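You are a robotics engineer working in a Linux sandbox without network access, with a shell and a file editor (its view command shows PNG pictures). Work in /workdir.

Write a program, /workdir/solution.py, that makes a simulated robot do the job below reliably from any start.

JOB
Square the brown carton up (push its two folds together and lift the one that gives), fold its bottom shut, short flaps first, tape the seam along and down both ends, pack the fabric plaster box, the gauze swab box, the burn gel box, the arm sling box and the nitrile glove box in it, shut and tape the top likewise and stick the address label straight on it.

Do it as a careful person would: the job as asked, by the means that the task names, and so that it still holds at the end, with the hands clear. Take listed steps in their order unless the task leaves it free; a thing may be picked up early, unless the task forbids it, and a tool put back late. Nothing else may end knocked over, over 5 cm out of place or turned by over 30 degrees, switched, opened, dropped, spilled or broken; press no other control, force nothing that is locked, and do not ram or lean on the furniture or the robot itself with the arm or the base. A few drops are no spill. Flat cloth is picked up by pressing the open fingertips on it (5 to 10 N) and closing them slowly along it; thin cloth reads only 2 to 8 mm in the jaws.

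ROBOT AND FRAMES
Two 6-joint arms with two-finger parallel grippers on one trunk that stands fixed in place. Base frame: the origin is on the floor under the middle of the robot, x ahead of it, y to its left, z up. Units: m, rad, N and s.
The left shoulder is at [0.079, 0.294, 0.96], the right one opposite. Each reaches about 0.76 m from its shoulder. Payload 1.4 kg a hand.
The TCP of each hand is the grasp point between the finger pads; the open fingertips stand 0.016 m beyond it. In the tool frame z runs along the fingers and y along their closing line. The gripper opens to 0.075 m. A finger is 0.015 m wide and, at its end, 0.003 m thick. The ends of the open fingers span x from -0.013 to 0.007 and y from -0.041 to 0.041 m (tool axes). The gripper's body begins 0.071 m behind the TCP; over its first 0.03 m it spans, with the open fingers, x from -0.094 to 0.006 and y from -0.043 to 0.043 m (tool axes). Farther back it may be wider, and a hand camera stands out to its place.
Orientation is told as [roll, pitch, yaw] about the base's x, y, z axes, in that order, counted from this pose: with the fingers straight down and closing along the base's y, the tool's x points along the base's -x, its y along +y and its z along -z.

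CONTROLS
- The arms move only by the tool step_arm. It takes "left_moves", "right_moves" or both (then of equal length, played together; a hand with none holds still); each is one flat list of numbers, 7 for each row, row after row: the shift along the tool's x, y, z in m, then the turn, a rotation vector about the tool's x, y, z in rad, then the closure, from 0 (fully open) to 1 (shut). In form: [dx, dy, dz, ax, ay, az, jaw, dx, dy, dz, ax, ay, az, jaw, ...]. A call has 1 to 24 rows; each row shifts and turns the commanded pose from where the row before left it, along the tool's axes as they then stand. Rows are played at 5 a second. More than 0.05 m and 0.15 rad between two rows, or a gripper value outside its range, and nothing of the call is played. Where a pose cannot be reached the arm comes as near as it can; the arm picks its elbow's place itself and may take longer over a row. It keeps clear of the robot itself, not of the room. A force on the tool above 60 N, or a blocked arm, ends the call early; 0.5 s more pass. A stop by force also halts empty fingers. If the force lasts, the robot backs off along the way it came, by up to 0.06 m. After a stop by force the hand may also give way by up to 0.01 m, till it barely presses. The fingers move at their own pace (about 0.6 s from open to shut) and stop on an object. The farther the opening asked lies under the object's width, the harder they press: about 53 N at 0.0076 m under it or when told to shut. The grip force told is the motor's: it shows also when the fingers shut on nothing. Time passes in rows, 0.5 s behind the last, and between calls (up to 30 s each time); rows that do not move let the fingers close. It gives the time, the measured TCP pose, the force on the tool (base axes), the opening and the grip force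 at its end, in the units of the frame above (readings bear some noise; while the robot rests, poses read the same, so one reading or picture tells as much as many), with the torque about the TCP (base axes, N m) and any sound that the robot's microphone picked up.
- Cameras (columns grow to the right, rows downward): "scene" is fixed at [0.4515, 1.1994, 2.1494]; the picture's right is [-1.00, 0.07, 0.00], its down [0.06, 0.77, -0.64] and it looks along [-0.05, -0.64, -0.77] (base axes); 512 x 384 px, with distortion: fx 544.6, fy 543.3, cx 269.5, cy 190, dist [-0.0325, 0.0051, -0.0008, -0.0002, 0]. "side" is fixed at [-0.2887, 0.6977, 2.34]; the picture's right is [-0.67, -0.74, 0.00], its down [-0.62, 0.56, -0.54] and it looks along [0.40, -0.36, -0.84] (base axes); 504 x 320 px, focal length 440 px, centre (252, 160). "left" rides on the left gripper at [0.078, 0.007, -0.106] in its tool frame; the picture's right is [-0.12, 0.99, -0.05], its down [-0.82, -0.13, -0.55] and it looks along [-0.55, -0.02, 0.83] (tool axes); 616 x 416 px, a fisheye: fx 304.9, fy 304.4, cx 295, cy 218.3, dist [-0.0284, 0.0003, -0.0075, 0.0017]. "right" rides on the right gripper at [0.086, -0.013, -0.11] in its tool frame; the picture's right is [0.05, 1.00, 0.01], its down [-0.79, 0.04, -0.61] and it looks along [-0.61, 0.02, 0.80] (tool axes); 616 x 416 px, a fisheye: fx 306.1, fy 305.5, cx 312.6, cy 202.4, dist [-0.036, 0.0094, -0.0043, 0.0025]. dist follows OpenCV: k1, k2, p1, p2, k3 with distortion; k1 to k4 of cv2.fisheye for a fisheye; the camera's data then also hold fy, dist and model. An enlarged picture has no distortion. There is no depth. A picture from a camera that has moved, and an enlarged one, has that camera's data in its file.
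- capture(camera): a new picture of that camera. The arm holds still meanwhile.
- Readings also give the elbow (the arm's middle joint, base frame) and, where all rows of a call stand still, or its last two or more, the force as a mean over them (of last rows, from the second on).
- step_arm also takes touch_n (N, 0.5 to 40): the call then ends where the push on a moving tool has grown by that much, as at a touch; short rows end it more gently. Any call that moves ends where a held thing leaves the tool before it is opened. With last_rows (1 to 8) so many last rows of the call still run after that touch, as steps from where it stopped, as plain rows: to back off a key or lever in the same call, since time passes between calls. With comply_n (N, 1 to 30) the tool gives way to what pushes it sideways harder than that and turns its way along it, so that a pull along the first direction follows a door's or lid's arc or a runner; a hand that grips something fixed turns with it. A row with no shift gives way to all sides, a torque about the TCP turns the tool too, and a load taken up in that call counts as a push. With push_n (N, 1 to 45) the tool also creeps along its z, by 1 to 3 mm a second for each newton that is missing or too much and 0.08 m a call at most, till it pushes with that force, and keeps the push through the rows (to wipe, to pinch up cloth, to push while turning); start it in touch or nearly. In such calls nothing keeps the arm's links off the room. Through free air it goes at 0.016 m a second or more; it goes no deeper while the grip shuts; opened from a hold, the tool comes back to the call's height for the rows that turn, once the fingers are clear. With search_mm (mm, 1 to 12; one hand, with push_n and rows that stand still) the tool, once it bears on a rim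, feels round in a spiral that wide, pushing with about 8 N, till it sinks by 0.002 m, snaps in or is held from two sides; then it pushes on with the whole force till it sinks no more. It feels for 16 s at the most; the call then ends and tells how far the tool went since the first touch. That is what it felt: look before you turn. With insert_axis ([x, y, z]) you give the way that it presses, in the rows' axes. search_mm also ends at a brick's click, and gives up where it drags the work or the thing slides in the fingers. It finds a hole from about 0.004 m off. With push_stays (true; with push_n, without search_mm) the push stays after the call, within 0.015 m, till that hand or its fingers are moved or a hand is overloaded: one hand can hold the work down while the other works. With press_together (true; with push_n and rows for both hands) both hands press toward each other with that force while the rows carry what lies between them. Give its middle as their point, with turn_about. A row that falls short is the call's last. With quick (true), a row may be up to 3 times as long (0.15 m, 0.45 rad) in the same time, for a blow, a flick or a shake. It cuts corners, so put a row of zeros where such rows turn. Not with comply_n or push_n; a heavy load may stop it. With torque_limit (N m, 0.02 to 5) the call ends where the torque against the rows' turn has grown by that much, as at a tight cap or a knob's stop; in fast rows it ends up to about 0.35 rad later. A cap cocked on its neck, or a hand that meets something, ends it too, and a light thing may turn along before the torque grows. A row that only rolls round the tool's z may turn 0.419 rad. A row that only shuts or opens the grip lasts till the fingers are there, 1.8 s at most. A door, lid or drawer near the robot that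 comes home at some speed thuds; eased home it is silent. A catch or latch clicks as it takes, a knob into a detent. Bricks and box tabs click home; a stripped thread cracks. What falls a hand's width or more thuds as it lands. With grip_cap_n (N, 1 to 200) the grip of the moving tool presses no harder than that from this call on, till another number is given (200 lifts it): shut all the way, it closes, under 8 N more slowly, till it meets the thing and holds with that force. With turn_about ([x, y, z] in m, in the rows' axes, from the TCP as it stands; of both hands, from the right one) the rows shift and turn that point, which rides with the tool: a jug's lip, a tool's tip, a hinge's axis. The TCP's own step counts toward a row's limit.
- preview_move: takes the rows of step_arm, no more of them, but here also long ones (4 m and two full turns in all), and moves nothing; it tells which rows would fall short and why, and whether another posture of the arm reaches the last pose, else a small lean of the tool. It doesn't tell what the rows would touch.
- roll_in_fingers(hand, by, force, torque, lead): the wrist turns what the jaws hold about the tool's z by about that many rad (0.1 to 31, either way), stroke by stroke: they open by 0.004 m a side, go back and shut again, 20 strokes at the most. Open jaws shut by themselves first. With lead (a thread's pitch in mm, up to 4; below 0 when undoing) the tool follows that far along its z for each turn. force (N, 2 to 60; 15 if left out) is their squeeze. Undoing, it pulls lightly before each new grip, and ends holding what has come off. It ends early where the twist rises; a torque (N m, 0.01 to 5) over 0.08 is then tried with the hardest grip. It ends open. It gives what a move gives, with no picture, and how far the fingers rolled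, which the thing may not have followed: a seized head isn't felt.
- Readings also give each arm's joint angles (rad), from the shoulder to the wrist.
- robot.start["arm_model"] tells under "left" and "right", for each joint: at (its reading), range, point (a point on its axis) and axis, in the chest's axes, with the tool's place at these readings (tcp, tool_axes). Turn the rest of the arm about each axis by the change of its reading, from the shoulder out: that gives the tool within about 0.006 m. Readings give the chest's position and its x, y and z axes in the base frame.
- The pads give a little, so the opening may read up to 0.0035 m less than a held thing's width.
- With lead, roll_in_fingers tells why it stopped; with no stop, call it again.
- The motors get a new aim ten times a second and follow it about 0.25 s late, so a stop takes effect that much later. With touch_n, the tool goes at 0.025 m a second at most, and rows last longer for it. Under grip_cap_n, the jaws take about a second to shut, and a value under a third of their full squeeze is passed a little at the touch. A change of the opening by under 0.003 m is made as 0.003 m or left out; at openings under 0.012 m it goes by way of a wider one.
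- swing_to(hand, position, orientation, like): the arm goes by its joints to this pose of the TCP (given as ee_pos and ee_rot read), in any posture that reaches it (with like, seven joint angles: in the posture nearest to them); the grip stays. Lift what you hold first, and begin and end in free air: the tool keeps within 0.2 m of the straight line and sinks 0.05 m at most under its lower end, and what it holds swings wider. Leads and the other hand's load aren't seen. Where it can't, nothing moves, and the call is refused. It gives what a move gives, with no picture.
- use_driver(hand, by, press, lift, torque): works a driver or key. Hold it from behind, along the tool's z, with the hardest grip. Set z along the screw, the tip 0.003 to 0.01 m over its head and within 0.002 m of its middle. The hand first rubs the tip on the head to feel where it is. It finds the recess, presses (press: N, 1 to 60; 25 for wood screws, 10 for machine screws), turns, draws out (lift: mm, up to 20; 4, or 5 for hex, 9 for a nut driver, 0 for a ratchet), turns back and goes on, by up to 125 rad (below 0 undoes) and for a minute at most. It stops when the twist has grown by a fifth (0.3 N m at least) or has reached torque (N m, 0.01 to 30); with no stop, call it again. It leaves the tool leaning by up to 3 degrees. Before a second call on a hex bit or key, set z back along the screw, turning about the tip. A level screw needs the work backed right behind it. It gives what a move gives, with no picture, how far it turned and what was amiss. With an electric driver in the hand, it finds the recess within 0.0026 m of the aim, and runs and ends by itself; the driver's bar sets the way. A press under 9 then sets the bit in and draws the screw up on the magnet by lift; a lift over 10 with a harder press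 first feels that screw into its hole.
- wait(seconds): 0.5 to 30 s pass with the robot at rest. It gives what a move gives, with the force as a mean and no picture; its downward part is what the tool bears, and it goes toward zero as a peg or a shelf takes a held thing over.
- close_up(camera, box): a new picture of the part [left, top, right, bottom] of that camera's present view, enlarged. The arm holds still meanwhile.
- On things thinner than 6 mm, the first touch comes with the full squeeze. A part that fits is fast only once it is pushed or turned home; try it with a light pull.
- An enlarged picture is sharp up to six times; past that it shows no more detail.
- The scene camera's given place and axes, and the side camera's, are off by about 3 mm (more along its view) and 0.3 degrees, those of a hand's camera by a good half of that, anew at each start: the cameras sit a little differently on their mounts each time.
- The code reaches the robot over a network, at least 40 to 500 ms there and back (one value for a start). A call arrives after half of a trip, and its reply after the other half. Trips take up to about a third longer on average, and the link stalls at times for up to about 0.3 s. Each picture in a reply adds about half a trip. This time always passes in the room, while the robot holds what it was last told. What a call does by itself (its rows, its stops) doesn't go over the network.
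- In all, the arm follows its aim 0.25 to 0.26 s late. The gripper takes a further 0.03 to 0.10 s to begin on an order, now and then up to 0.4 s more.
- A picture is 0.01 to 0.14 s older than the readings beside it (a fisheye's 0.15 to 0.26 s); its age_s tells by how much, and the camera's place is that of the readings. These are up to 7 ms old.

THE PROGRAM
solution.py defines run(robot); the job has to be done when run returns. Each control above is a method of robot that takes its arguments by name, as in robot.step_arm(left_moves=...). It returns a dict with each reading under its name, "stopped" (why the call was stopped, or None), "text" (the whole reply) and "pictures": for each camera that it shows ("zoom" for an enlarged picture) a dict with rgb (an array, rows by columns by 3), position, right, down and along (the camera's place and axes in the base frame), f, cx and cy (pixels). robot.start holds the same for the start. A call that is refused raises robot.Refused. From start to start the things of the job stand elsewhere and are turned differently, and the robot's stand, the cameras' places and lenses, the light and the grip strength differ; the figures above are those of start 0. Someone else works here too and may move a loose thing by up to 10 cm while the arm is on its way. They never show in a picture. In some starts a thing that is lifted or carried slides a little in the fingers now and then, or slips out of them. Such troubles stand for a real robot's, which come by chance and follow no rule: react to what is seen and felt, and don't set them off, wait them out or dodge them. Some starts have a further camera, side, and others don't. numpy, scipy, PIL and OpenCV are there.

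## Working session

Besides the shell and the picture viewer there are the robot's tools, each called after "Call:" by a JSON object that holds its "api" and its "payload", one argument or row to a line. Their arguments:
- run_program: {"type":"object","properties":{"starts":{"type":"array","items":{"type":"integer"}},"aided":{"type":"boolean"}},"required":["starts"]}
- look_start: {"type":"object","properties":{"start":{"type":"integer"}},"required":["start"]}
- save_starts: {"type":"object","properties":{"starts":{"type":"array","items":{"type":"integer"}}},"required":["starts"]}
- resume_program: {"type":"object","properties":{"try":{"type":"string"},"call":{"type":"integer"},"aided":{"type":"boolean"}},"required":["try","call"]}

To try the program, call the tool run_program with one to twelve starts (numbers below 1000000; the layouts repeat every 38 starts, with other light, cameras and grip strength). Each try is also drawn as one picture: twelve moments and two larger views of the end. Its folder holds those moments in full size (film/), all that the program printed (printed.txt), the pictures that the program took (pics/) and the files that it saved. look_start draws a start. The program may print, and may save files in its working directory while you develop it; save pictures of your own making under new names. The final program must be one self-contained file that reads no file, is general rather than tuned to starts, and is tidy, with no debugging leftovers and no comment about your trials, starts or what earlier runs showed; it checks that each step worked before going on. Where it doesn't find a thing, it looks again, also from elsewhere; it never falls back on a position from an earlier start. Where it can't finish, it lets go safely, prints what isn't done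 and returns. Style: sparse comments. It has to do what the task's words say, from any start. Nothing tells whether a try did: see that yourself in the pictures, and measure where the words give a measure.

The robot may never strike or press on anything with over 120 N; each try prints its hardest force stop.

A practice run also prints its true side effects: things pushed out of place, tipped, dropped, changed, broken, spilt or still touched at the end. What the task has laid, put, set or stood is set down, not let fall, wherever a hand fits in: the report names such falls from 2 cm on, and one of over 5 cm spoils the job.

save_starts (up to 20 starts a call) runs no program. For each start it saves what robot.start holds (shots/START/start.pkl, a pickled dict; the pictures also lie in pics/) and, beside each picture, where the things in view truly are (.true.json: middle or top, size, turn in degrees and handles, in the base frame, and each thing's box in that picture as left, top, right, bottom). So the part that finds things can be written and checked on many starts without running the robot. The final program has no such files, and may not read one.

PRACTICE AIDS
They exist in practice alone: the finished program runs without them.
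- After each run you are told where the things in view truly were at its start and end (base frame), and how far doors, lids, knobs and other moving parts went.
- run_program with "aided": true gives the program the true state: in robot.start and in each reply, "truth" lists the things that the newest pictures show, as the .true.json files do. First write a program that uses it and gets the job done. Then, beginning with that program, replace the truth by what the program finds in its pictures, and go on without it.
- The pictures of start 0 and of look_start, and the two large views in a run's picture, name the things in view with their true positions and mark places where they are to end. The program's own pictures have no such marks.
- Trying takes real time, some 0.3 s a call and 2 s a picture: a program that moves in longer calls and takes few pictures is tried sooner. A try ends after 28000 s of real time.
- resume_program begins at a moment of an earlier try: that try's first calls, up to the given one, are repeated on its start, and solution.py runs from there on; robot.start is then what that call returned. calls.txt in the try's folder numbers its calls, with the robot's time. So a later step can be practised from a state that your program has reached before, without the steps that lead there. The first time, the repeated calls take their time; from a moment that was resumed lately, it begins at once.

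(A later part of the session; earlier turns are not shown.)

```bash
cd /workdir && cat src/70_tape.py && wc -l src/*.py
```

```text
# ---------------------------------------------------------------- taping

TAB, PIN = 0.05, 16.0
ASIDE = vec(1.2, 0.6, 1.2, 1.1, 0, 0)
FIRST_SLANT, LAST_SLANT, CUT_SLANT = rad(-6), rad(54), rad(30)


def gun_at(mouth, along, up, slant):
    """The gun's pose for a place of its roller."""
    return pose(mouth.place(along, 0, up), aim(-mouth.out, dipped(-mouth.along, FLAT - slant))) @ pose(-ROLLER)


def on_face(face, place, lift=0.0):
    """The roller's place and the gun's slant on one of the three faces, so far along the tape from the middle of the top."""
    lift += ROLLER_RADIUS
    along, up = ((-HALF - lift, place + HALF), (place, lift), (HALF + lift, HALF - place))[face]
    return along, up, np.interp(place, (-0.07, 0.09), (FIRST_SLANT, LAST_SLANT))


def gun_stations(mouth):
    """Poses of the gun along its run: three while the left hand holds the flaps, then one, then three while it braces the carton."""
    return np.array([gun_at(mouth, *station) for station in (
        on_face(0, -HALF - TAB, 0.04), on_face(1, 0.012 - HALF), on_face(1, -0.04), (HALF + 0.008, 0.016, LAST_SLANT),
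        on_face(2, HALF + 0.01, 0.004), on_face(2, HALF + TAB), (HALF + 0.016, -TAB, CUT_SLANT + 0.07))])


def with_gun(rig, stations, hold):
    return [Cluster(np.vstack([rig.right.obstacle(T @ hold, GUN.size[1]).balls, placed(T, GUN.balls())])) for T in stations]


def taping_costs(rig, mouth, room):
    costs = grasp_costs(rig, GUN, gun_stations(mouth), room + [rig.left.obstacle(rig.left.tool(ASIDE))], GUN.size[1]).max(axis=0)
    holds = GUN.holds()[0]
    costs[0] = costs[:, (holds[:, 0, 0] < 0.9) | (holds[:, 0, 2] < -0.1)] = 1e4
    return costs + 3 * holds[:, 0, 2]


def flap_holding_axes(mouth):
    return aim(dipped(-mouth.along, 1.05), mouth.along)


def bracing_pose(rig, mouth, hold, room):
    """How the left hand can pin the carton down with both fingertips, beside the gun, and at what cost."""
    spots = np.array(list(product((0, 0.03, 0.055, 0.075), (0.03, 0.04, 0.05))))
    axes = (turn(Z, np.arange(40) * np.pi / 20)[:, None] @ DOWN @ turn(Y, rad(vec(-39, -30, -20, 0, 20, 30, 38)))).reshape(-1, 3, 3)
    T = np.vstack([touching(mouth.place(*spot, 0.002), axes) for spot in spots])
    left, stations, out = rig.left, gun_stations(mouth)[4:], np.repeat(spots[:, 1], len(axes))
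    cost = unease(left, T, room + TRUNK + with_gun(rig, stations, hold) + mouth.carton.blocks(*mouth.flaps()), STRADDLE, 0.025)
    cost += 20 * (out - 0.03) + 100 * (out + STRADDLE / 2 * np.abs(T[:, :3, 1] @ mouth.out) > 0.072)

    # The robot keeps the arms' ordered postures apart, and under load these are nearer each other than the true ones.
    q = left.joints(T[cost < 100])[0] + left.torques(left.joints(T[cost.argmin()])[0], TIP, -PIN * Z) / STIFFNESS
    raised = [rig.right.obstacle(shifted(station, 0.045 * Z) @ hold, GUN.size[1]) for station in stations]
    tight = 1 - left.clearance(feasible(q, cost.min(), "hold the carton"), raised, STRADDLE, 0.04) / 0.04
    T, cost = T[cost < 100], cost[cost < 100] + 5 * tight ** 2
    return Aim(T[cost.argmin()], None, -PIN * np.interp(tight[cost.argmin()], (0.7, 1.1), (1, 0.65)) * Z), cost.min()


def check_taping(rig, mouth, room, most):
    costs = taping_costs(rig, mouth, room)[1]
    hold = feasible(GUN.holds()[0][costs.argmin()], costs.min(), "tape the carton")
    holding = touching(mouth.place(0.04), flap_holding_axes(mouth))
    feasible(None, unease(rig.left, holding[None], room + with_gun(rig, gun_stations(mouth)[:3], hold), 0.05)[0], "hold the flaps")
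    feasible(None, 100 / most * bracing_pose(rig, mouth, hold, room)[1], "hold the carton with ease")


class Strip:
    """A run of the tape gun over a carton's seam: up the right end, along the top and down the left end."""

    def __init__(self, rig, mouth):
        self.rig, self.hand, self.mouth = rig, rig.right, mouth
        self.roller = at(inv(self.hand.hold), ROLLER)
        self.normals = (-mouth.along, Z, mouth.along)
        self.off, self.extra = np.zeros(3), np.zeros(3)

    def aim(self, along, up, slant, push=0.0):
        return Aim(shifted(gun_at(self.mouth, along, up, slant), self.off) @ self.hand.hold, 0, self.extra + push, self.roller)

    def on(self, face, place, force=0.0, lift=0.0):
        return self.aim(*on_face(face, place, lift), -force * self.normals[face])

    def go(self, *aims, speed=0.03):
        """Where the left hand bears on the carton, it takes up the roller's sideways push."""
        ways, left = {self.hand: aims}, self.rig.left
        if left.goal.push.any():
            ways[left] = [replace(left.goal, push=left.goal.push - (goal.push - self.hand.goal.push) * (0.8, 0.8, 0)) for goal in aims]
        self.rig.move(ways, speed, 0.3)

    def hover(self, *aims):
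        self.extra = np.zeros(3)
        self.go(*[replace(goal, push=self.extra) for goal in (self.hand.goal, *aims)], speed=0.04)
        self.rig.settle(self.hand, 0.002, self.roller)

    def press(self, face, place, force):
        """Roll to a place, easing off if caught on an edge. Tells whether tape came off the roll."""
        normal = self.normals[face]
        self.go(self.on(face, place, force))
        lacking = self.hand.lacking()
        self.extra = self.extra + 0.5 * (lacking - normal * (lacking @ normal))
        self.extra *= 2.5 / max(norm(self.extra), 2.5)
        self.off = self.off - 0.7 * normal * (self.hand.miss @ normal)
        if norm(self.off) > 0.03:
            raise Failed("the carton gives way to the roller")
        if abs(self.hand.miss @ np.cross(normal, self.mouth.out)) > 0.01:
            self.hover(self.on(face, place + 0.003, lift=0.003))
        return self.rig.hears("rip")

    def roll(self, face, start, end, force, near=0.016):
        """Lay tape along a face till near an end; where it stops coming off the roll, go back and press harder."""
        place, tries = start, 0
        self.laid = start if self.press(face, start, force / 2) else start - 0.005
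        while tries < 4:
            if self.press(face, place, force + (0.7, 1.2, 0.7)[face] * tries):
                self.laid = place
            if end - self.laid < near:
                return True
            if place == end or place - self.laid > 0.028:
                tries += 1
                place = max(self.laid, start - 0.003 * tries)
            else:
                place = min(end, place + (0.006 if end - place < 0.04 else 0.009))
        return False

    def cut(self):
        """Tip the gun on to its blade with a light touch, so that the roller lays no more, and press till the tape parts."""
        steps = [(slant, 1.5) for slant in np.linspace(LAST_SLANT, CUT_SLANT, 4)] + [(CUT_SLANT - 0.03 * k, 3 + 0.8 * k) for k in range(7)]
        for slant, force in steps:
            self.go(self.aim(HALF + ROLLER_RADIUS, -TAB, slant, -force * self.mouth.along))
            parted = self.rig.hears("snap")
            if parted:
                break
        self.extra = np.zeros(3)
        self.rig.move({self.hand: [self.aim(HALF + 0.022, -TAB, slant)], self.rig.left: [self.rig.left.goal.T]})
        return parted


def hold_long_flaps(rig, bench):
    """Bring both long flaps down between the left hand's fingertips, and keep them there."""
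    mouth, left = Mouth(bench.carton), rig.left
    flaps, aims = mouth.flaps(mouth.near, mouth.far), []

    def spots(share, radius=0.053):
        frames = [mouth.carton.flap(*flap, share * FLAT + (1 - share) * mouth.carton.folds[flap])[0] for flap in flaps]
        return np.array([at(T, (0, CARD / 2, radius)) for T in frames])

    for share in (*np.linspace(0, 1, 7), 1):
        near, far = spots(share)
        axes = turn(mouth.along, np.arcsin(unit(near - far)[2])) @ flap_holding_axes(mouth)
        aims.append(Aim(touching((near + far) / 2 + 0.04 * mouth.along, axes), min(OPEN_WIDTH, norm(far - near)), -PIN * (0.1 + 0.9 * share) * Z))
    above = Aim(shifted(aims[0].T, np.mean(spots(0, FLAP) - spots(0), axis=0) + 0.01 * Z), OPEN_WIDTH)
    reach(rig, left, above.T, bench.room(), OPEN_WIDTH, way=Z)
    seen = bench.confirm(mouth.carton).T @ inv(mouth.carton.T)
    above, *aims = (replace(goal, T=seen @ goal.T) for goal in (above, *aims))
    rig.lead({left: [above, *aims]}, 4, True)
    shut = Mouth(bench.carton).folded(FLAT, FLAT, FLAT)
    bench.note(bench.glance(shut, bench.carton, spread=mouth.doubt(0.005, 0.02)) or shut)
    if min(bench.gauge(flaps)) < 1.1:
        rig.go(left, *[Aim(goal.T, goal.gap) for goal in aims[::-1]], above, speed=0.04)
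        raise Failed("a long flap is not held down")
    return Mouth(bench.note(Mouth(bench.carton).folded(FLAT, FLAT, FLAT)))


def brace(rig, bench):
    goal, _ = bracing_pose(rig, Mouth(bench.carton), rig.right.hold, bench.room(Carton))
    reach(rig, rig.left, shifted(goal.T, 0.008 * Z), bench.room() + [rig.right.obstacle()], STRADDLE)
    rig.lead({rig.left: [replace(goal, push=-3 * Z), goal]}, 3, True)


def let_go_of_top(rig, bench, way):
    rig.go(rig.left, rig.left.goal.T)
    withdraw(rig, rig.left, bench.room() + [rig.right.obstacle()], way=way)
    return passes(travel, rig, rig.left, rig.left.tool(ASIDE), bench.room())


def lay_strip(rig, bench):
    costs = taping_costs(rig, Mouth(bench.carton), bench.room(Carton, GUN))
    fetch(rig, bench, GUN, feasible(costs, costs.min(), "tape the carton"))
    travel(rig, rig.right, gun_stations(Mouth(bench.carton))[0] @ rig.right.hold, bench.room())
    rig.settle(rig.right, 0.002)
    if bench.see_held(rig.right) > 0.12:
        raise Failed("the tape gun has turned in the fingers")
    mouth = hold_long_flaps(rig, bench)
    strip = Strip(rig, mouth)
    strip.hover(strip.on(0, -HALF - TAB, lift=0.004))
    if not strip.roll(0, -HALF - TAB, -HALF - 0.008, 5):
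        raise Failed("the tape does not take")
    strip.hover(strip.aim(-HALF - 0.014, 0.008, FIRST_SLANT), strip.aim(-HALF - 0.006, 0.017, FIRST_SLANT),
                strip.on(1, 0.017 - HALF, lift=0.004))
    laid = [strip.roll(1, 0.017 - HALF, -0.036, 6, 0.027)]
    feasible(None, 100 * (not let_go_of_top(rig, bench, Z + mouth.along)), "take the left hand off the seam")
    laid.append(strip.roll(1, strip.laid + 0.005, HALF - 0.009, 7))
    strip.hover(strip.on(1, HALF - 0.011, lift=0.004), strip.aim(HALF + 0.008, 0.016, LAST_SLANT),
                strip.aim(HALF + 0.019, 0.006, LAST_SLANT), strip.on(2, HALF + 0.014, lift=0.004))
    brace(rig, bench)
    laid += [strip.roll(2, HALF + 0.014, HALF + TAB, 5), strip.cut()]
    if all(laid):
        bench.note(mouth.carton.sealed(mouth.end))
    let_go_of_top(rig, bench, Z + mouth.out)
    withdraw(rig, rig.right, bench.room(), way=Z + 0.6 * mouth.along)


def tape_seam(rig, bench, ground, by_way_of):
    mouth = Mouth(bench.carton)
    if mouth.end not in bench.carton.taped:
        if not (passes(check_taping, rig, Mouth(mouth.folded(FLAT, FLAT, FLAT)), bench.room(Carton, GUN), 100)
                or passes(draw_again, rig, bench, ground)):
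            slide(rig, bench, lambda grounds: 100 * effort(grounds, by_way_of))
            draw_again(rig, bench, ground)
        lay_strip(rig, bench)
        put_back(rig, bench, rig.right, TAPING_GRASPS)
    sprung = replace(Mouth(bench.carton).folded(1.45, 0.85, 0.6), taped=bench.carton.taped - {mouth.end})
    if mouth.end not in bench.find(bench.carton, sprung).taped:
        raise Failed("the tape did not take all along the seam")
   238 src/00_base.py
   110 src/10_space.py
   310 src/20_rig.py
   133 src/30_calib.py
   153 src/35_fit.py
   192 src/40_plan.py
    55 src/42_survey.py
   249 src/45_things.py
   221 src/47_bench.py
   228 src/50_handling.py
   172 src/55_square.py
   230 src/60_carton.py
   210 src/65_flaps.py
   215 src/70_tape.py
    71 src/75_pack.py
   112 src/80_label.py
   147 src/85_layout.py
    52 src/90_run.py
  3098 total
```

```bash
cd /workdir && cat src/40_plan.py
```

```text
# ---------------------------------------------------------------- planning

TRUNK = [Block(pose((-0.07, 0, 0.86)), (0.44, 0.9, 0.1)), Block(pose((-0.07, 0, 0.45)), (0.36, 0.36, 0.8)),
         Block(pose((-0.044, 0.01, 1.3)), (0.08, 0.09, 0.8))]


def all_axes(step=0.22):
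    """Tool axes spread evenly over the directions from straight down to a little above level."""
    out = []
    for tilt in np.arange(0, 1.75, step):
        for bearing in np.linspace(0, 2 * np.pi, max(1, round(2 * np.pi * np.sin(tilt) / step)), endpoint=False):
            lean = turn(turn(Z, bearing) @ Y, -tilt) @ DOWN
            out += list(lean @ turn(Z, np.arange(20) * np.pi / 10))
    return np.array(out)


ANY_AXES = all_axes()


def facing(direction, within):
    return ANY_AXES[ANY_AXES[:, :, 2] @ unit(direction) > np.cos(within)]


def clinging(lean):
    """Tool axes whose fingertips do not slip on a level face, as the fingers' smooth front edges do."""
    axes = facing(-Z, lean)
    return axes[np.abs(axes[:, 2, 0]) < 0.5]


def touching(place, axes, point=TIP):
    """Tool poses that bring a point of the tool to a place."""
    return pose(place, axes) @ pose(-np.asarray(point))


def pinches(places, closing, step=0.12):
    """Tool poses at the places that close along a direction."""
    axes = aim(closing, vec(0.31, 0.47, 0.83))[:, [1, 2, 0]] @ turn(Y, np.arange(0, 2 * np.pi, step))
    axes = np.vstack([axes, axes @ turn(Z, np.pi)])
    return pose(np.reshape(places, (-1, 1, 3)), axes).reshape(-1, 4, 4)


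def unease(hand, T, obstacles, gap, room=0.015):
    """Cost of tool poses for being near joint limits or obstacles; over 100 where they cannot be taken."""
    if T.size > 16 * 6000 and len(T) > 1:
        return np.concatenate([unease(hand, part, obstacles, gap, room) for part in np.array_split(T, 2)])
    q, margin = hand.joints(T)
    cost = np.where(margin > 0.05, 0.03 / np.maximum(margin, 0.05) ** 1.5 + 0.05 * norm(q[..., 4:]) ** 2, 1e4)
    usable = cost < 100
    if obstacles and usable.any():
        clear = hand.clearance(q[usable], obstacles, gap, room)
        cost[usable] += 4 * (1 - clear / room) ** 2 + 100 * (clear < 0)
    return cost


def best_way(hand, stations, gap, liking=0.0, room=0.015, steady=3.0):
    """One pose from each station's (poses, obstacles), turning little between them. Returns the poses and their cost."""
    total, trail, last = None, [], None
    for T, obstacles in stations:
        if not len(T):
            return [], np.inf
        cost = unease(hand, T, obstacles, gap, room) + liking
        keep = np.argsort(cost)[:400]
        T, cost = T[keep], cost[keep]
        if last is None:
            total, back = cost, None
        else:
            turning = cdist(T[:, :3, :3].reshape(-1, 9), last[:, :3, :3].reshape(-1, 9)) / np.sqrt(2)
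            through = total + steady * turning * (1 + 3 * turning)
            total, back = cost + through.min(axis=1), through.argmin(axis=1)
        trail.append((T, back))
        last = T
    k, way = total.argmin(), []
    for T, back in trail[::-1]:
        way.append(T[k])
        k = None if back is None else back[k]
    return way[::-1], total.min()


def feasible(plan, cost, what):
    if cost >= 100:
        raise NoRoom("there is no room to " + what)
    return plan


def passes(check, *arguments, but=NoRoom):
    try:
        check(*arguments)
    except but:
        return False
    return True


def route(hand, start, end, obstacles, room=0.025):
    """Joint angles along a free way from start to end, or None."""
    weights = vec(0.45, 0.4, 0.35, 0.25, 0.2, 0.1)
    at_ends = np.minimum(hand.clearance(np.array([start, end]), obstacles) - 0.002, room)

    def free(q):
        needed = np.minimum((at_ends + 0.15 * cdist(q * weights, [start * weights, end * weights])).min(axis=1), room)
        return hand.clearance(q, obstacles) >= needed

    def line(a, b):
        return np.linspace(a, b, int(norm((b - a) * weights) / 0.012) + 2)

    if free(line(start, end)).all():
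        return line(start, end)
    random = np.random.default_rng(0)
    backed = [hand.joints(shifted(T, up * Z) @ pose((0, 0, -back))) for T in hand.tool([start, end])
              for up, back in product((0, 0.03, 0.07, 0.14), (0, 0.03, 0.07, 0.12))]
    for count, spread in ((150, 0.3), (500, 0.55), (1200, 0.8)):
        nodes = start + random.uniform(-0.15, 1.15, (count, 1)).clip(0, 1) * (end - start)
        nodes += random.normal(0, spread, (count, 6)) * random.uniform(0.2, 1, (count, 1))
        nodes = np.vstack([nodes.clip(LOW + 0.1, HIGH - 0.1)] + [q.clip(LOW + 0.05, HIGH - 0.05) for q, _ in backed])
        nodes = np.vstack([start, end, nodes[free(nodes) & (norm(hand.joints(hand.tool(nodes))[0] - nodes) < 1e-3)]])
        length = cdist(nodes * weights, nodes * weights) + 0.01
        checked = set()
        for _ in range(2 * count):
            far, before = dijkstra(length, indices=1, return_predecessors=True)
            if np.isinf(far[0]):
                break
            path = [0]
            while path[-1] != 1:
                path.append(before[path[-1]])
            for a, b in zip(path, path[1:]):
                if (a, b) not in checked and not free(line(nodes[a], nodes[b])).all():
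                    length[a, b] = length[b, a] = 0
                    break
                checked.add((a, b))
            else:
                return np.vstack([line(nodes[a], nodes[b]) for a, b in zip(path, path[1:])])
    return route(hand, start, end, obstacles, room / 2) if room > 0.01 else None


def travel(rig, hand, T, obstacles, gap=None):
    """Take a hand through free air to a pose."""
    if gap is not None and abs(gap - hand.goal.gap) > 0.002:
        rig.grip(hand, gap)
    obstacles = [*obstacles, *TRUNK, rig.other(hand).obstacle()]
    for room in (0.025, 0.04, 0.05):
        way = route(hand, np.clip(hand.joints(hand.goal.T)[0], LOW, HIGH), hand.joints(T)[0], obstacles, room)
        if way is None:
            break
        hand.trim = np.zeros(6)
        if hand.adrift:
            rig.swing(hand, hand.goal.T)
        try:
            rig.go(hand, *hand.tool(way[:0:-3][::-1]), speed=0.15 if hand.thing else 0.22, spin=0.7)
        except Balked:
            continue
        if hand.adrift:
            rig.swing(hand, T)
        return
    raise NoRoom("the %s arm finds no free way" % hand.name)


def way_out(hand, T, obstacles, gap=None, way=None, room=0.028):
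    """Poses that lead from this one into free air, about backwards or about in a given direction."""
    leans = np.array([(0, 0, 1)] + [(r * np.cos(a), r * np.sin(a), 1) for r in (0.35, 0.9) for a in np.arange(8) * np.pi / 4])
    steps = 0.012 * leans @ aim(-T[:3, 2] if way is None else way, vec(0.31, 0.47, 0.83)).T
    poses, clear = [T], [-1.0]
    while clear[-1] < room and len(poses) < 20:
        wanted = shifted(poses[-1], steps)
        q = hand.joints(wanted)[0].clip(LOW + 0.04, HIGH - 0.04)
        free = hand.clearance(q, obstacles, gap, room)
        k = np.argmax(free - 0.004 * norm(leans[:, :2]) - 3 * norm((hand.tool(q) - wanted)[:, :3, 3]))
        poses.append(hand.tool(q[k]))
        clear.append(free[k])
    return poses[:np.argmax(clear) + 1]


def hover(rig, hand, T, obstacles, gap=None, way=None):
    """Travel to where the way out of a pose ends. Returns the way in."""
    poses = way_out(hand, T, [*obstacles, *TRUNK], gap, way)
    travel(rig, hand, poses[-1], obstacles, gap)
    return poses[-2::-1]


def reach(rig, hand, T, obstacles, gap=None, way=None):
    rig.go(hand, *hover(rig, hand, T, obstacles, gap, way), speed=0.07)
    rig.settle(hand, 0.002)


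def withdraw(rig, hand, obstacles, way=None):
    hand.trim = np.zeros(6)
    rig.go(hand, *way_out(hand, hand.goal.T, [*obstacles, *TRUNK], None, way)[1:], speed=0.085)


def make_way(rig, hand, obstacles):
    if norm((hand.goal.T - hand.park)[:3, 3]) > 0.01:
        travel(rig, hand, hand.park, obstacles)
```

```bash
cd /workdir && cat src/20_rig.py
```

```text
# ---------------------------------------------------------------- moving

OPEN_WIDTH = 0.075
JAW_STEP = 0.003
MOST_ROWS = 24
TIP = vec(0.005, 0, 0.016)


@dataclass
class Aim:
    """A true tool pose, the opening, and the force that a point of the tool is to exert there."""
    T: np.ndarray
    gap: float = None
    push: np.ndarray = field(default_factory=lambda: np.zeros(3))
    point: np.ndarray = field(default_factory=lambda: TIP)


class Hand(Arm):
    """An arm with its calibration, its last order and its last readings."""

    def __init__(self, name, start):
        model = start["arm_model"][name]
        super().__init__(vec(*model["point"][0][:2], model["point"][1][2]) + start["chest position"])
        self.name, self.side = name, 1 if name == "left" else -1
        self.offset, self.shift, self.flex, self.stiction = np.zeros(6), np.zeros(3), FLEX, STICTION
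        self.heading, self.trim = np.zeros(6), np.zeros(6)
        self.carry()
        self.read(start)
        self.order, self.adrift = self.told, False
        self.goal = Aim(self.T, OPEN_WIDTH)
        self.lens = View(name, start["pictures"][name])
        self.mount = inv(self.told) @ self.lens.told

    def read(self, reply):
        angles = Rotation.from_euler("xyz", reply[self.name + "_ee_rot"])
        self.told = pose(reply[self.name + "_ee_pos"] + self.shift, angles.as_matrix() @ DOWN)
        self.q = self.joints(self.told)[0]
        self.gap, self.squeeze = reply[self.name + "_gripper_width"], reply[self.name + "_finger_force"]

    def carry(self, thing=None, hold=pose()):
        """Note what the hand holds, and the tool's pose in that thing's frame."""
        self.thing, self.hold = thing, hold
        self.held = placed(inv(hold), thing.balls()) if thing else np.zeros((0, 4))
        self.load = (thing.mass if thing else 0.0, inv(hold)[:3, 3])

    @property
    def busy(self):
        return bool(self.thing or self.goal.push.any() or self.gap > 0.0015 and self.squeeze > 2)

    @property
    def emptied(self):
        return bool(self.thing) and (self.squeeze < 1 or self.gap < self.thing.least_gap)

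    @property
    def strain(self):
        """Joint torques from outside, as the joints' lag behind their order shows them."""
        return (self.q - self.joints(self.order)[0] + self.heading * self.stiction) * STIFFNESS

    @property
    def true_q(self):
        return self.q + self.offset + self.flex * (self.own_weight(self.q) + self.strain)

    @property
    def T(self):
        return self.tool(self.true_q)

    def balls(self, q, gap=None):
        shoulder, elbow, pitch, _, _, tcp = self.links(q)
        tool = np.vstack([tool_balls(self.gap if gap is None else gap), self.held])
        return np.concatenate([placed(T, part) for T, part in zip((tcp, shoulder, elbow, pitch), (tool, *LIMBS))], axis=-2)

    def clearance(self, q, obstacles, gap=None, enough=0.05):
        balls = self.balls(q, gap)
        tool, shoulder = balls[:, 2:2 * len(FINGER) + len(PALM):4], inv(self.links(q)[0])
        own = OWN_ARM.distance(tool[..., :3] @ shoulder[:, :3, :3].mT + shoulder[:, None, :3, 3]) - tool[..., 3]
        return np.minimum(clearance(balls, obstacles, enough), own.min(axis=1))

    def obstacle(self, T=None, gap=None):
        balls = self.balls(self.true_q if T is None else self.joints(T)[0], gap)
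        return Cluster(balls[(balls[:, 3] > 0.009) | (np.arange(len(balls)) % 3 == 0)])

    def weight(self, q):
        return self.torques(q, self.load[1], -9.81 * self.load[0] * Z)

    def weigh(self, centre):
        """The mass that hangs at a point of the tool."""
        per_kilo = self.torques(self.q, centre, -9.81 * Z) / (STICTION * STIFFNESS)
        return per_kilo @ (self.strain / (STICTION * STIFFNESS)) / (per_kilo @ per_kilo)

    def levers(self, point):
        return np.column_stack([self.torques(self.q, point, axis) for axis in (X, Y, Z)])

    @property
    def miss(self):
        return at(self.goal.T, self.goal.point) - at(self.T, self.goal.point)

    def lacking(self):
        """The force that would take the tool's point to its goal."""
        levers = self.levers(self.goal.point)
        return np.linalg.solve(levers.T / STIFFNESS @ levers + np.eye(3) / 1500, self.miss)

    def orders(self, aims):
        """Poses to command so that the soft, sticky joints reach the aims."""
        out, last = [], self.joints(self.goal.T)[0]
        for goal in aims:
            q = self.joints(goal.T)[0]
            self.heading = np.clip(self.heading + (q - last) / 0.003, -1, 1)
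            outside = self.weight(q) - self.torques(q, goal.point, goal.push)
            motor = q - self.offset - self.flex * (self.own_weight(q) + outside)
            motor += self.heading * self.stiction + self.trim - outside / STIFFNESS
            out.append(self.tool(np.clip(motor, LOW + 0.004, HIGH - 0.004)))
            last = q
        return out

    def row(self, order, goal):
        step = inv(self.order) @ order
        self.order, self.goal = order, goal
        return [*step[:3, 3], *log(step[:3, :3]), np.clip(1 - goal.gap / OPEN_WIDTH, 0, 1)]

    def halt(self, gap):
        """After a stop, the measured pose is the commanded one."""
        self.order, self.heading, self.adrift = self.told, np.zeros(6), True
        self.goal = Aim(self.T, gap)


def rows_of(start, aims, counts):
    """Aims for single rows: so many for each leg of the way."""
    out = []
    for goal, count in zip(aims, counts):
        goal = replace(goal, gap=start.gap if goal.gap is None else goal.gap)
        for share in np.arange(1, count + 1) / count:
            out.append(replace(goal, T=between(start.T, goal.T, share),
                               push=start.push + share * (goal.push - start.push)))
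        start = goal
    return out


class Rig:
    """The robot, moved in true coordinates."""

    def __init__(self, robot):
        self.robot, self.heard = robot, ""
        self.left, self.right = self.hands = [Hand(name, robot.start) for name in ("left", "right")]
        self.fixed = {name: View(name, data) for name, data in robot.start["pictures"].items()
                      if name in ("scene", "side")}
        grey = np.vstack([hand.balls(hand.q) for hand in self.hands])
        grey = grey[grey[:, 3] > 0.009, :3]
        for view in (*self.fixed.values(), self.left.lens, self.right.lens):
            if view.sees(grey).sum() > 10:
                view.cast = np.median(view.tones_at(view.pixels(grey[view.sees(grey)])), axis=0) * (0, 1, 1)

    def other(self, hand):
        return self.right if hand is self.left else self.left

    def call(self, name, **arguments):
        reply = getattr(self.robot, name)(**arguments)
        for hand in self.hands:
            if hand.name + "_ee_pos" in reply:
                hand.read(reply)
        self.heard += " " + str(reply.get("heard", ""))
        return reply

    def hears(self, sound):
        """Whether the sound came since this was last asked."""
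        heard, self.heard = self.heard, ""
        return sound in heard

    def move(self, ways, speed=0.15, spin=0.55, rest=0, **options):
        """Move hands along their lists of aims, leg by leg together."""
        ways = {hand: [a if isinstance(a, Aim) else Aim(a) for a in way] for hand, way in ways.items()}
        legs = max(map(len, ways.values()))
        counts = np.ones(legs + rest, int)
        for hand, way in ways.items():
            way += way[-1:] * (len(counts) - len(way))
            for k, (a, b) in enumerate(zip([hand.goal] + way, way)):
                far, angle = apart(a.T, b.T)
                counts[k] = max(counts[k], np.ceil(5 * max(far / speed, angle / spin, norm(b.push - a.push) / 8) - 1e-6))
        rows = {hand: rows_of(hand.goal, way, counts) for hand, way in ways.items()}
        orders = {hand: hand.orders(rows[hand]) for hand in ways}
        steps = []
        for k in range(counts.sum()):
            spans = {hand: (orders[hand][k - 1] if k else hand.order, orders[hand][k]) for hand in ways}
            parts = int(max(np.max(vec(*apart(*span)) / (0.049, 0.148)) for span in spans.values())) + 1
            steps += [{hand: (between(*spans[hand], (i + 1) / parts), rows[hand][k]) for hand in ways}
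                      for i in range(parts)]
        for first in range(0, len(steps), MOST_ROWS):
            played = self.play(steps[first:first + MOST_ROWS], options)
            for hand in ways:
                if hand.emptied:
                    raise Failed("the %s has slipped out of the fingers" % hand.thing.name)
            if played is not None:
                return self.move({hand: [step[hand][1] for step in steps[first + played:]] for hand in ways}, speed, spin, **options)

    def play(self, steps, options):
        """Send rows. A row that falls short is the last one. After a false alarm, returns how many were played whole."""
        steps = [{hand: (hand.order, hand.goal) for hand in steps[0]}] + steps
        gripped = {hand: hand.gap for hand in steps[0] if hand.goal.gap == 0 and hand.gap > 0.001}
        moves = {hand.name + "_moves": [float(x) for step in steps[1:] for x in hand.row(*step[hand])] for hand in steps[0]}
        reply = self.call("step_arm", **moves, **options)
        for name, row, short in re.findall(r"(left|right) hand out of reach\D*(\d+)(?:.*short by ([\d.]+) m)?", reply["text"]):
            for hand, (order, goal) in steps[int(row)].items():
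                if hand.name == name:
                    last, before = steps[int(row) - 1][hand]
                    share = min(1, float(short or 0) / (apart(order, last)[0] + 1e-6))
                    hand.order, hand.goal = between(order, last, share), replace(goal, T=between(goal.T, before.T, share))
                    hand.adrift = True
                elif hand.order is steps[-1][hand][0]:
                    hand.order, hand.goal = order, goal
        if reply["stopped"]:
            k = np.argmin([sum(np.dot(apart(hand.T, goal.T), (1, 0.1)) + abs(hand.gap - goal.gap) for hand, (_, goal) in step.items())
                           for step in steps])
            for hand, (_, goal) in steps[k].items():
                hand.halt(goal.gap)
            if "held thing" not in reply["stopped"] or any(hand.gap < 0.6 * gap for hand, gap in gripped.items()):
                raise Failed("a move was stopped: %s" % reply["stopped"])
            return min(k, len(steps) - 2)
        if any(apart(hand.order, order)[0] > 0.012 for hand, (order, _) in steps[-1].items()):
            raise Balked("a pose was out of reach")
        return None

    def go(self, hand, *aims, **how):
        self.move({hand: aims}, **how)

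    def lead(self, ways, most, sliding=False, lag=np.inf):
        """Move against a resistance, making up the force that lacks (when sliding, across the push). Returns the legs done within a lag."""
        extra, done = {hand: np.zeros(3) for hand in ways}, 0
        for done, aims in enumerate(zip(*ways.values()), 1):
            for hand, goal in zip(ways, aims):
                extra[hand] -= sliding * unit(goal.push) * (extra[hand] @ unit(goal.push))
                extra[hand] *= most / max(norm(extra[hand]), most)
            self.move({hand: [replace(goal, push=goal.push + extra[hand])] for hand, goal in zip(ways, aims)}, 0.05)
            for hand in ways:
                extra[hand] += 0.8 * hand.lacking()
            if all(norm(hand.miss) > lag for hand in ways):
                break
        return done

    def grip(self, hand, gap, force=200):
        if gap > hand.gap:
            self.go(hand, replace(hand.goal, gap=gap), rest=1)
        self.go(hand, replace(hand.goal, gap=gap), rest=3 if force == 200 else 7, grip_cap_n=force)
        return hand.gap

    def grip_gently(self, hand, width):
        """Close on something frail by one least step of the jaws, from ever nearer, till it is held. A capped grip overshoots."""
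        end = width - 0.0005
        for enough in np.linspace(3.4, 2.4, 7):
            self.go(hand, *[replace(hand.goal, gap=end + more) for more in (0.015, 0.015, JAW_STEP)], rest=2)
            end = hand.gap - JAW_STEP
            self.go(hand, replace(hand.goal, gap=end + 0.0008), rest=2)
            if hand.squeeze > enough:
                return hand.gap
            end -= (4.6 - hand.squeeze) / 3500
        return 0.0

    def settle(self, hand, within=0.0015, point=TIP):
        """Take out what is left of the error, in free air."""
        for _ in range(3):
            if not within < norm(at(hand.T, point) - at(hand.goal.T, point)) < 0.018:
                break
            miss = hand.joints(hand.goal.T)[0] - hand.true_q
            short = miss * hand.heading > 0
            hand.trim += np.clip(miss, -0.05, 0.05) * (short | (np.abs(miss) > hand.stiction))
            hand.heading = np.where(~short & (np.abs(miss) > 0.003), 0.6 * np.sign(miss), hand.heading)
            self.go(hand, hand.goal, rest=1)

    def swing(self, hand, T):
        """Go by the joints; this also makes the commanded pose known again."""
        hand.trim = np.zeros(6)
        goal = Aim(T, hand.goal.gap)
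        order = hand.orders([goal])[0]
        angles = Rotation.from_matrix(order[:3, :3] @ DOWN).as_euler("xyz")
        try:
            reply = self.call("swing_to", hand=hand.name, position=(order[:3, 3] - hand.shift).tolist(),
                              orientation=angles.tolist())
        except self.robot.Refused:
            return False
        if reply["stopped"]:
            hand.halt(goal.gap)
            return False
        hand.order, hand.goal, hand.adrift = order, goal, False
        return True

    def camera(self, name):
        """The named camera's lens at its present, true pose."""
        for hand in self.hands:
            hand.lens.T = hand.T @ hand.mount
        camera = self.fixed.get(name) or getattr(self, name).lens
        camera.arms = [hand.obstacle() for hand in self.hands]
        return camera

    def look(self, name, points=None):
        """A whole picture, or an enlarged one of the part that holds the points (None if out of view)."""
        camera = self.camera(name)
        if points is None:
            view = View(name, self.call("capture", camera=name)["pictures"][name])
        else:
            pixels = camera.pixels(points)
            low, high = np.maximum(pixels.min(axis=0) - 3, 0), np.minimum(pixels.max(axis=0) + 3, camera.size)
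            if np.any(high - low < 12):
                return None
            try:
                reply = self.call("close_up", camera=name, box=[int(x) for x in (*low, *high)])
            except self.robot.Refused:
                return None
            view = View(name, reply["pictures"]["zoom"])
        view.T, view.cast, view.arms = camera.T, camera.cast, camera.arms
        return view
```

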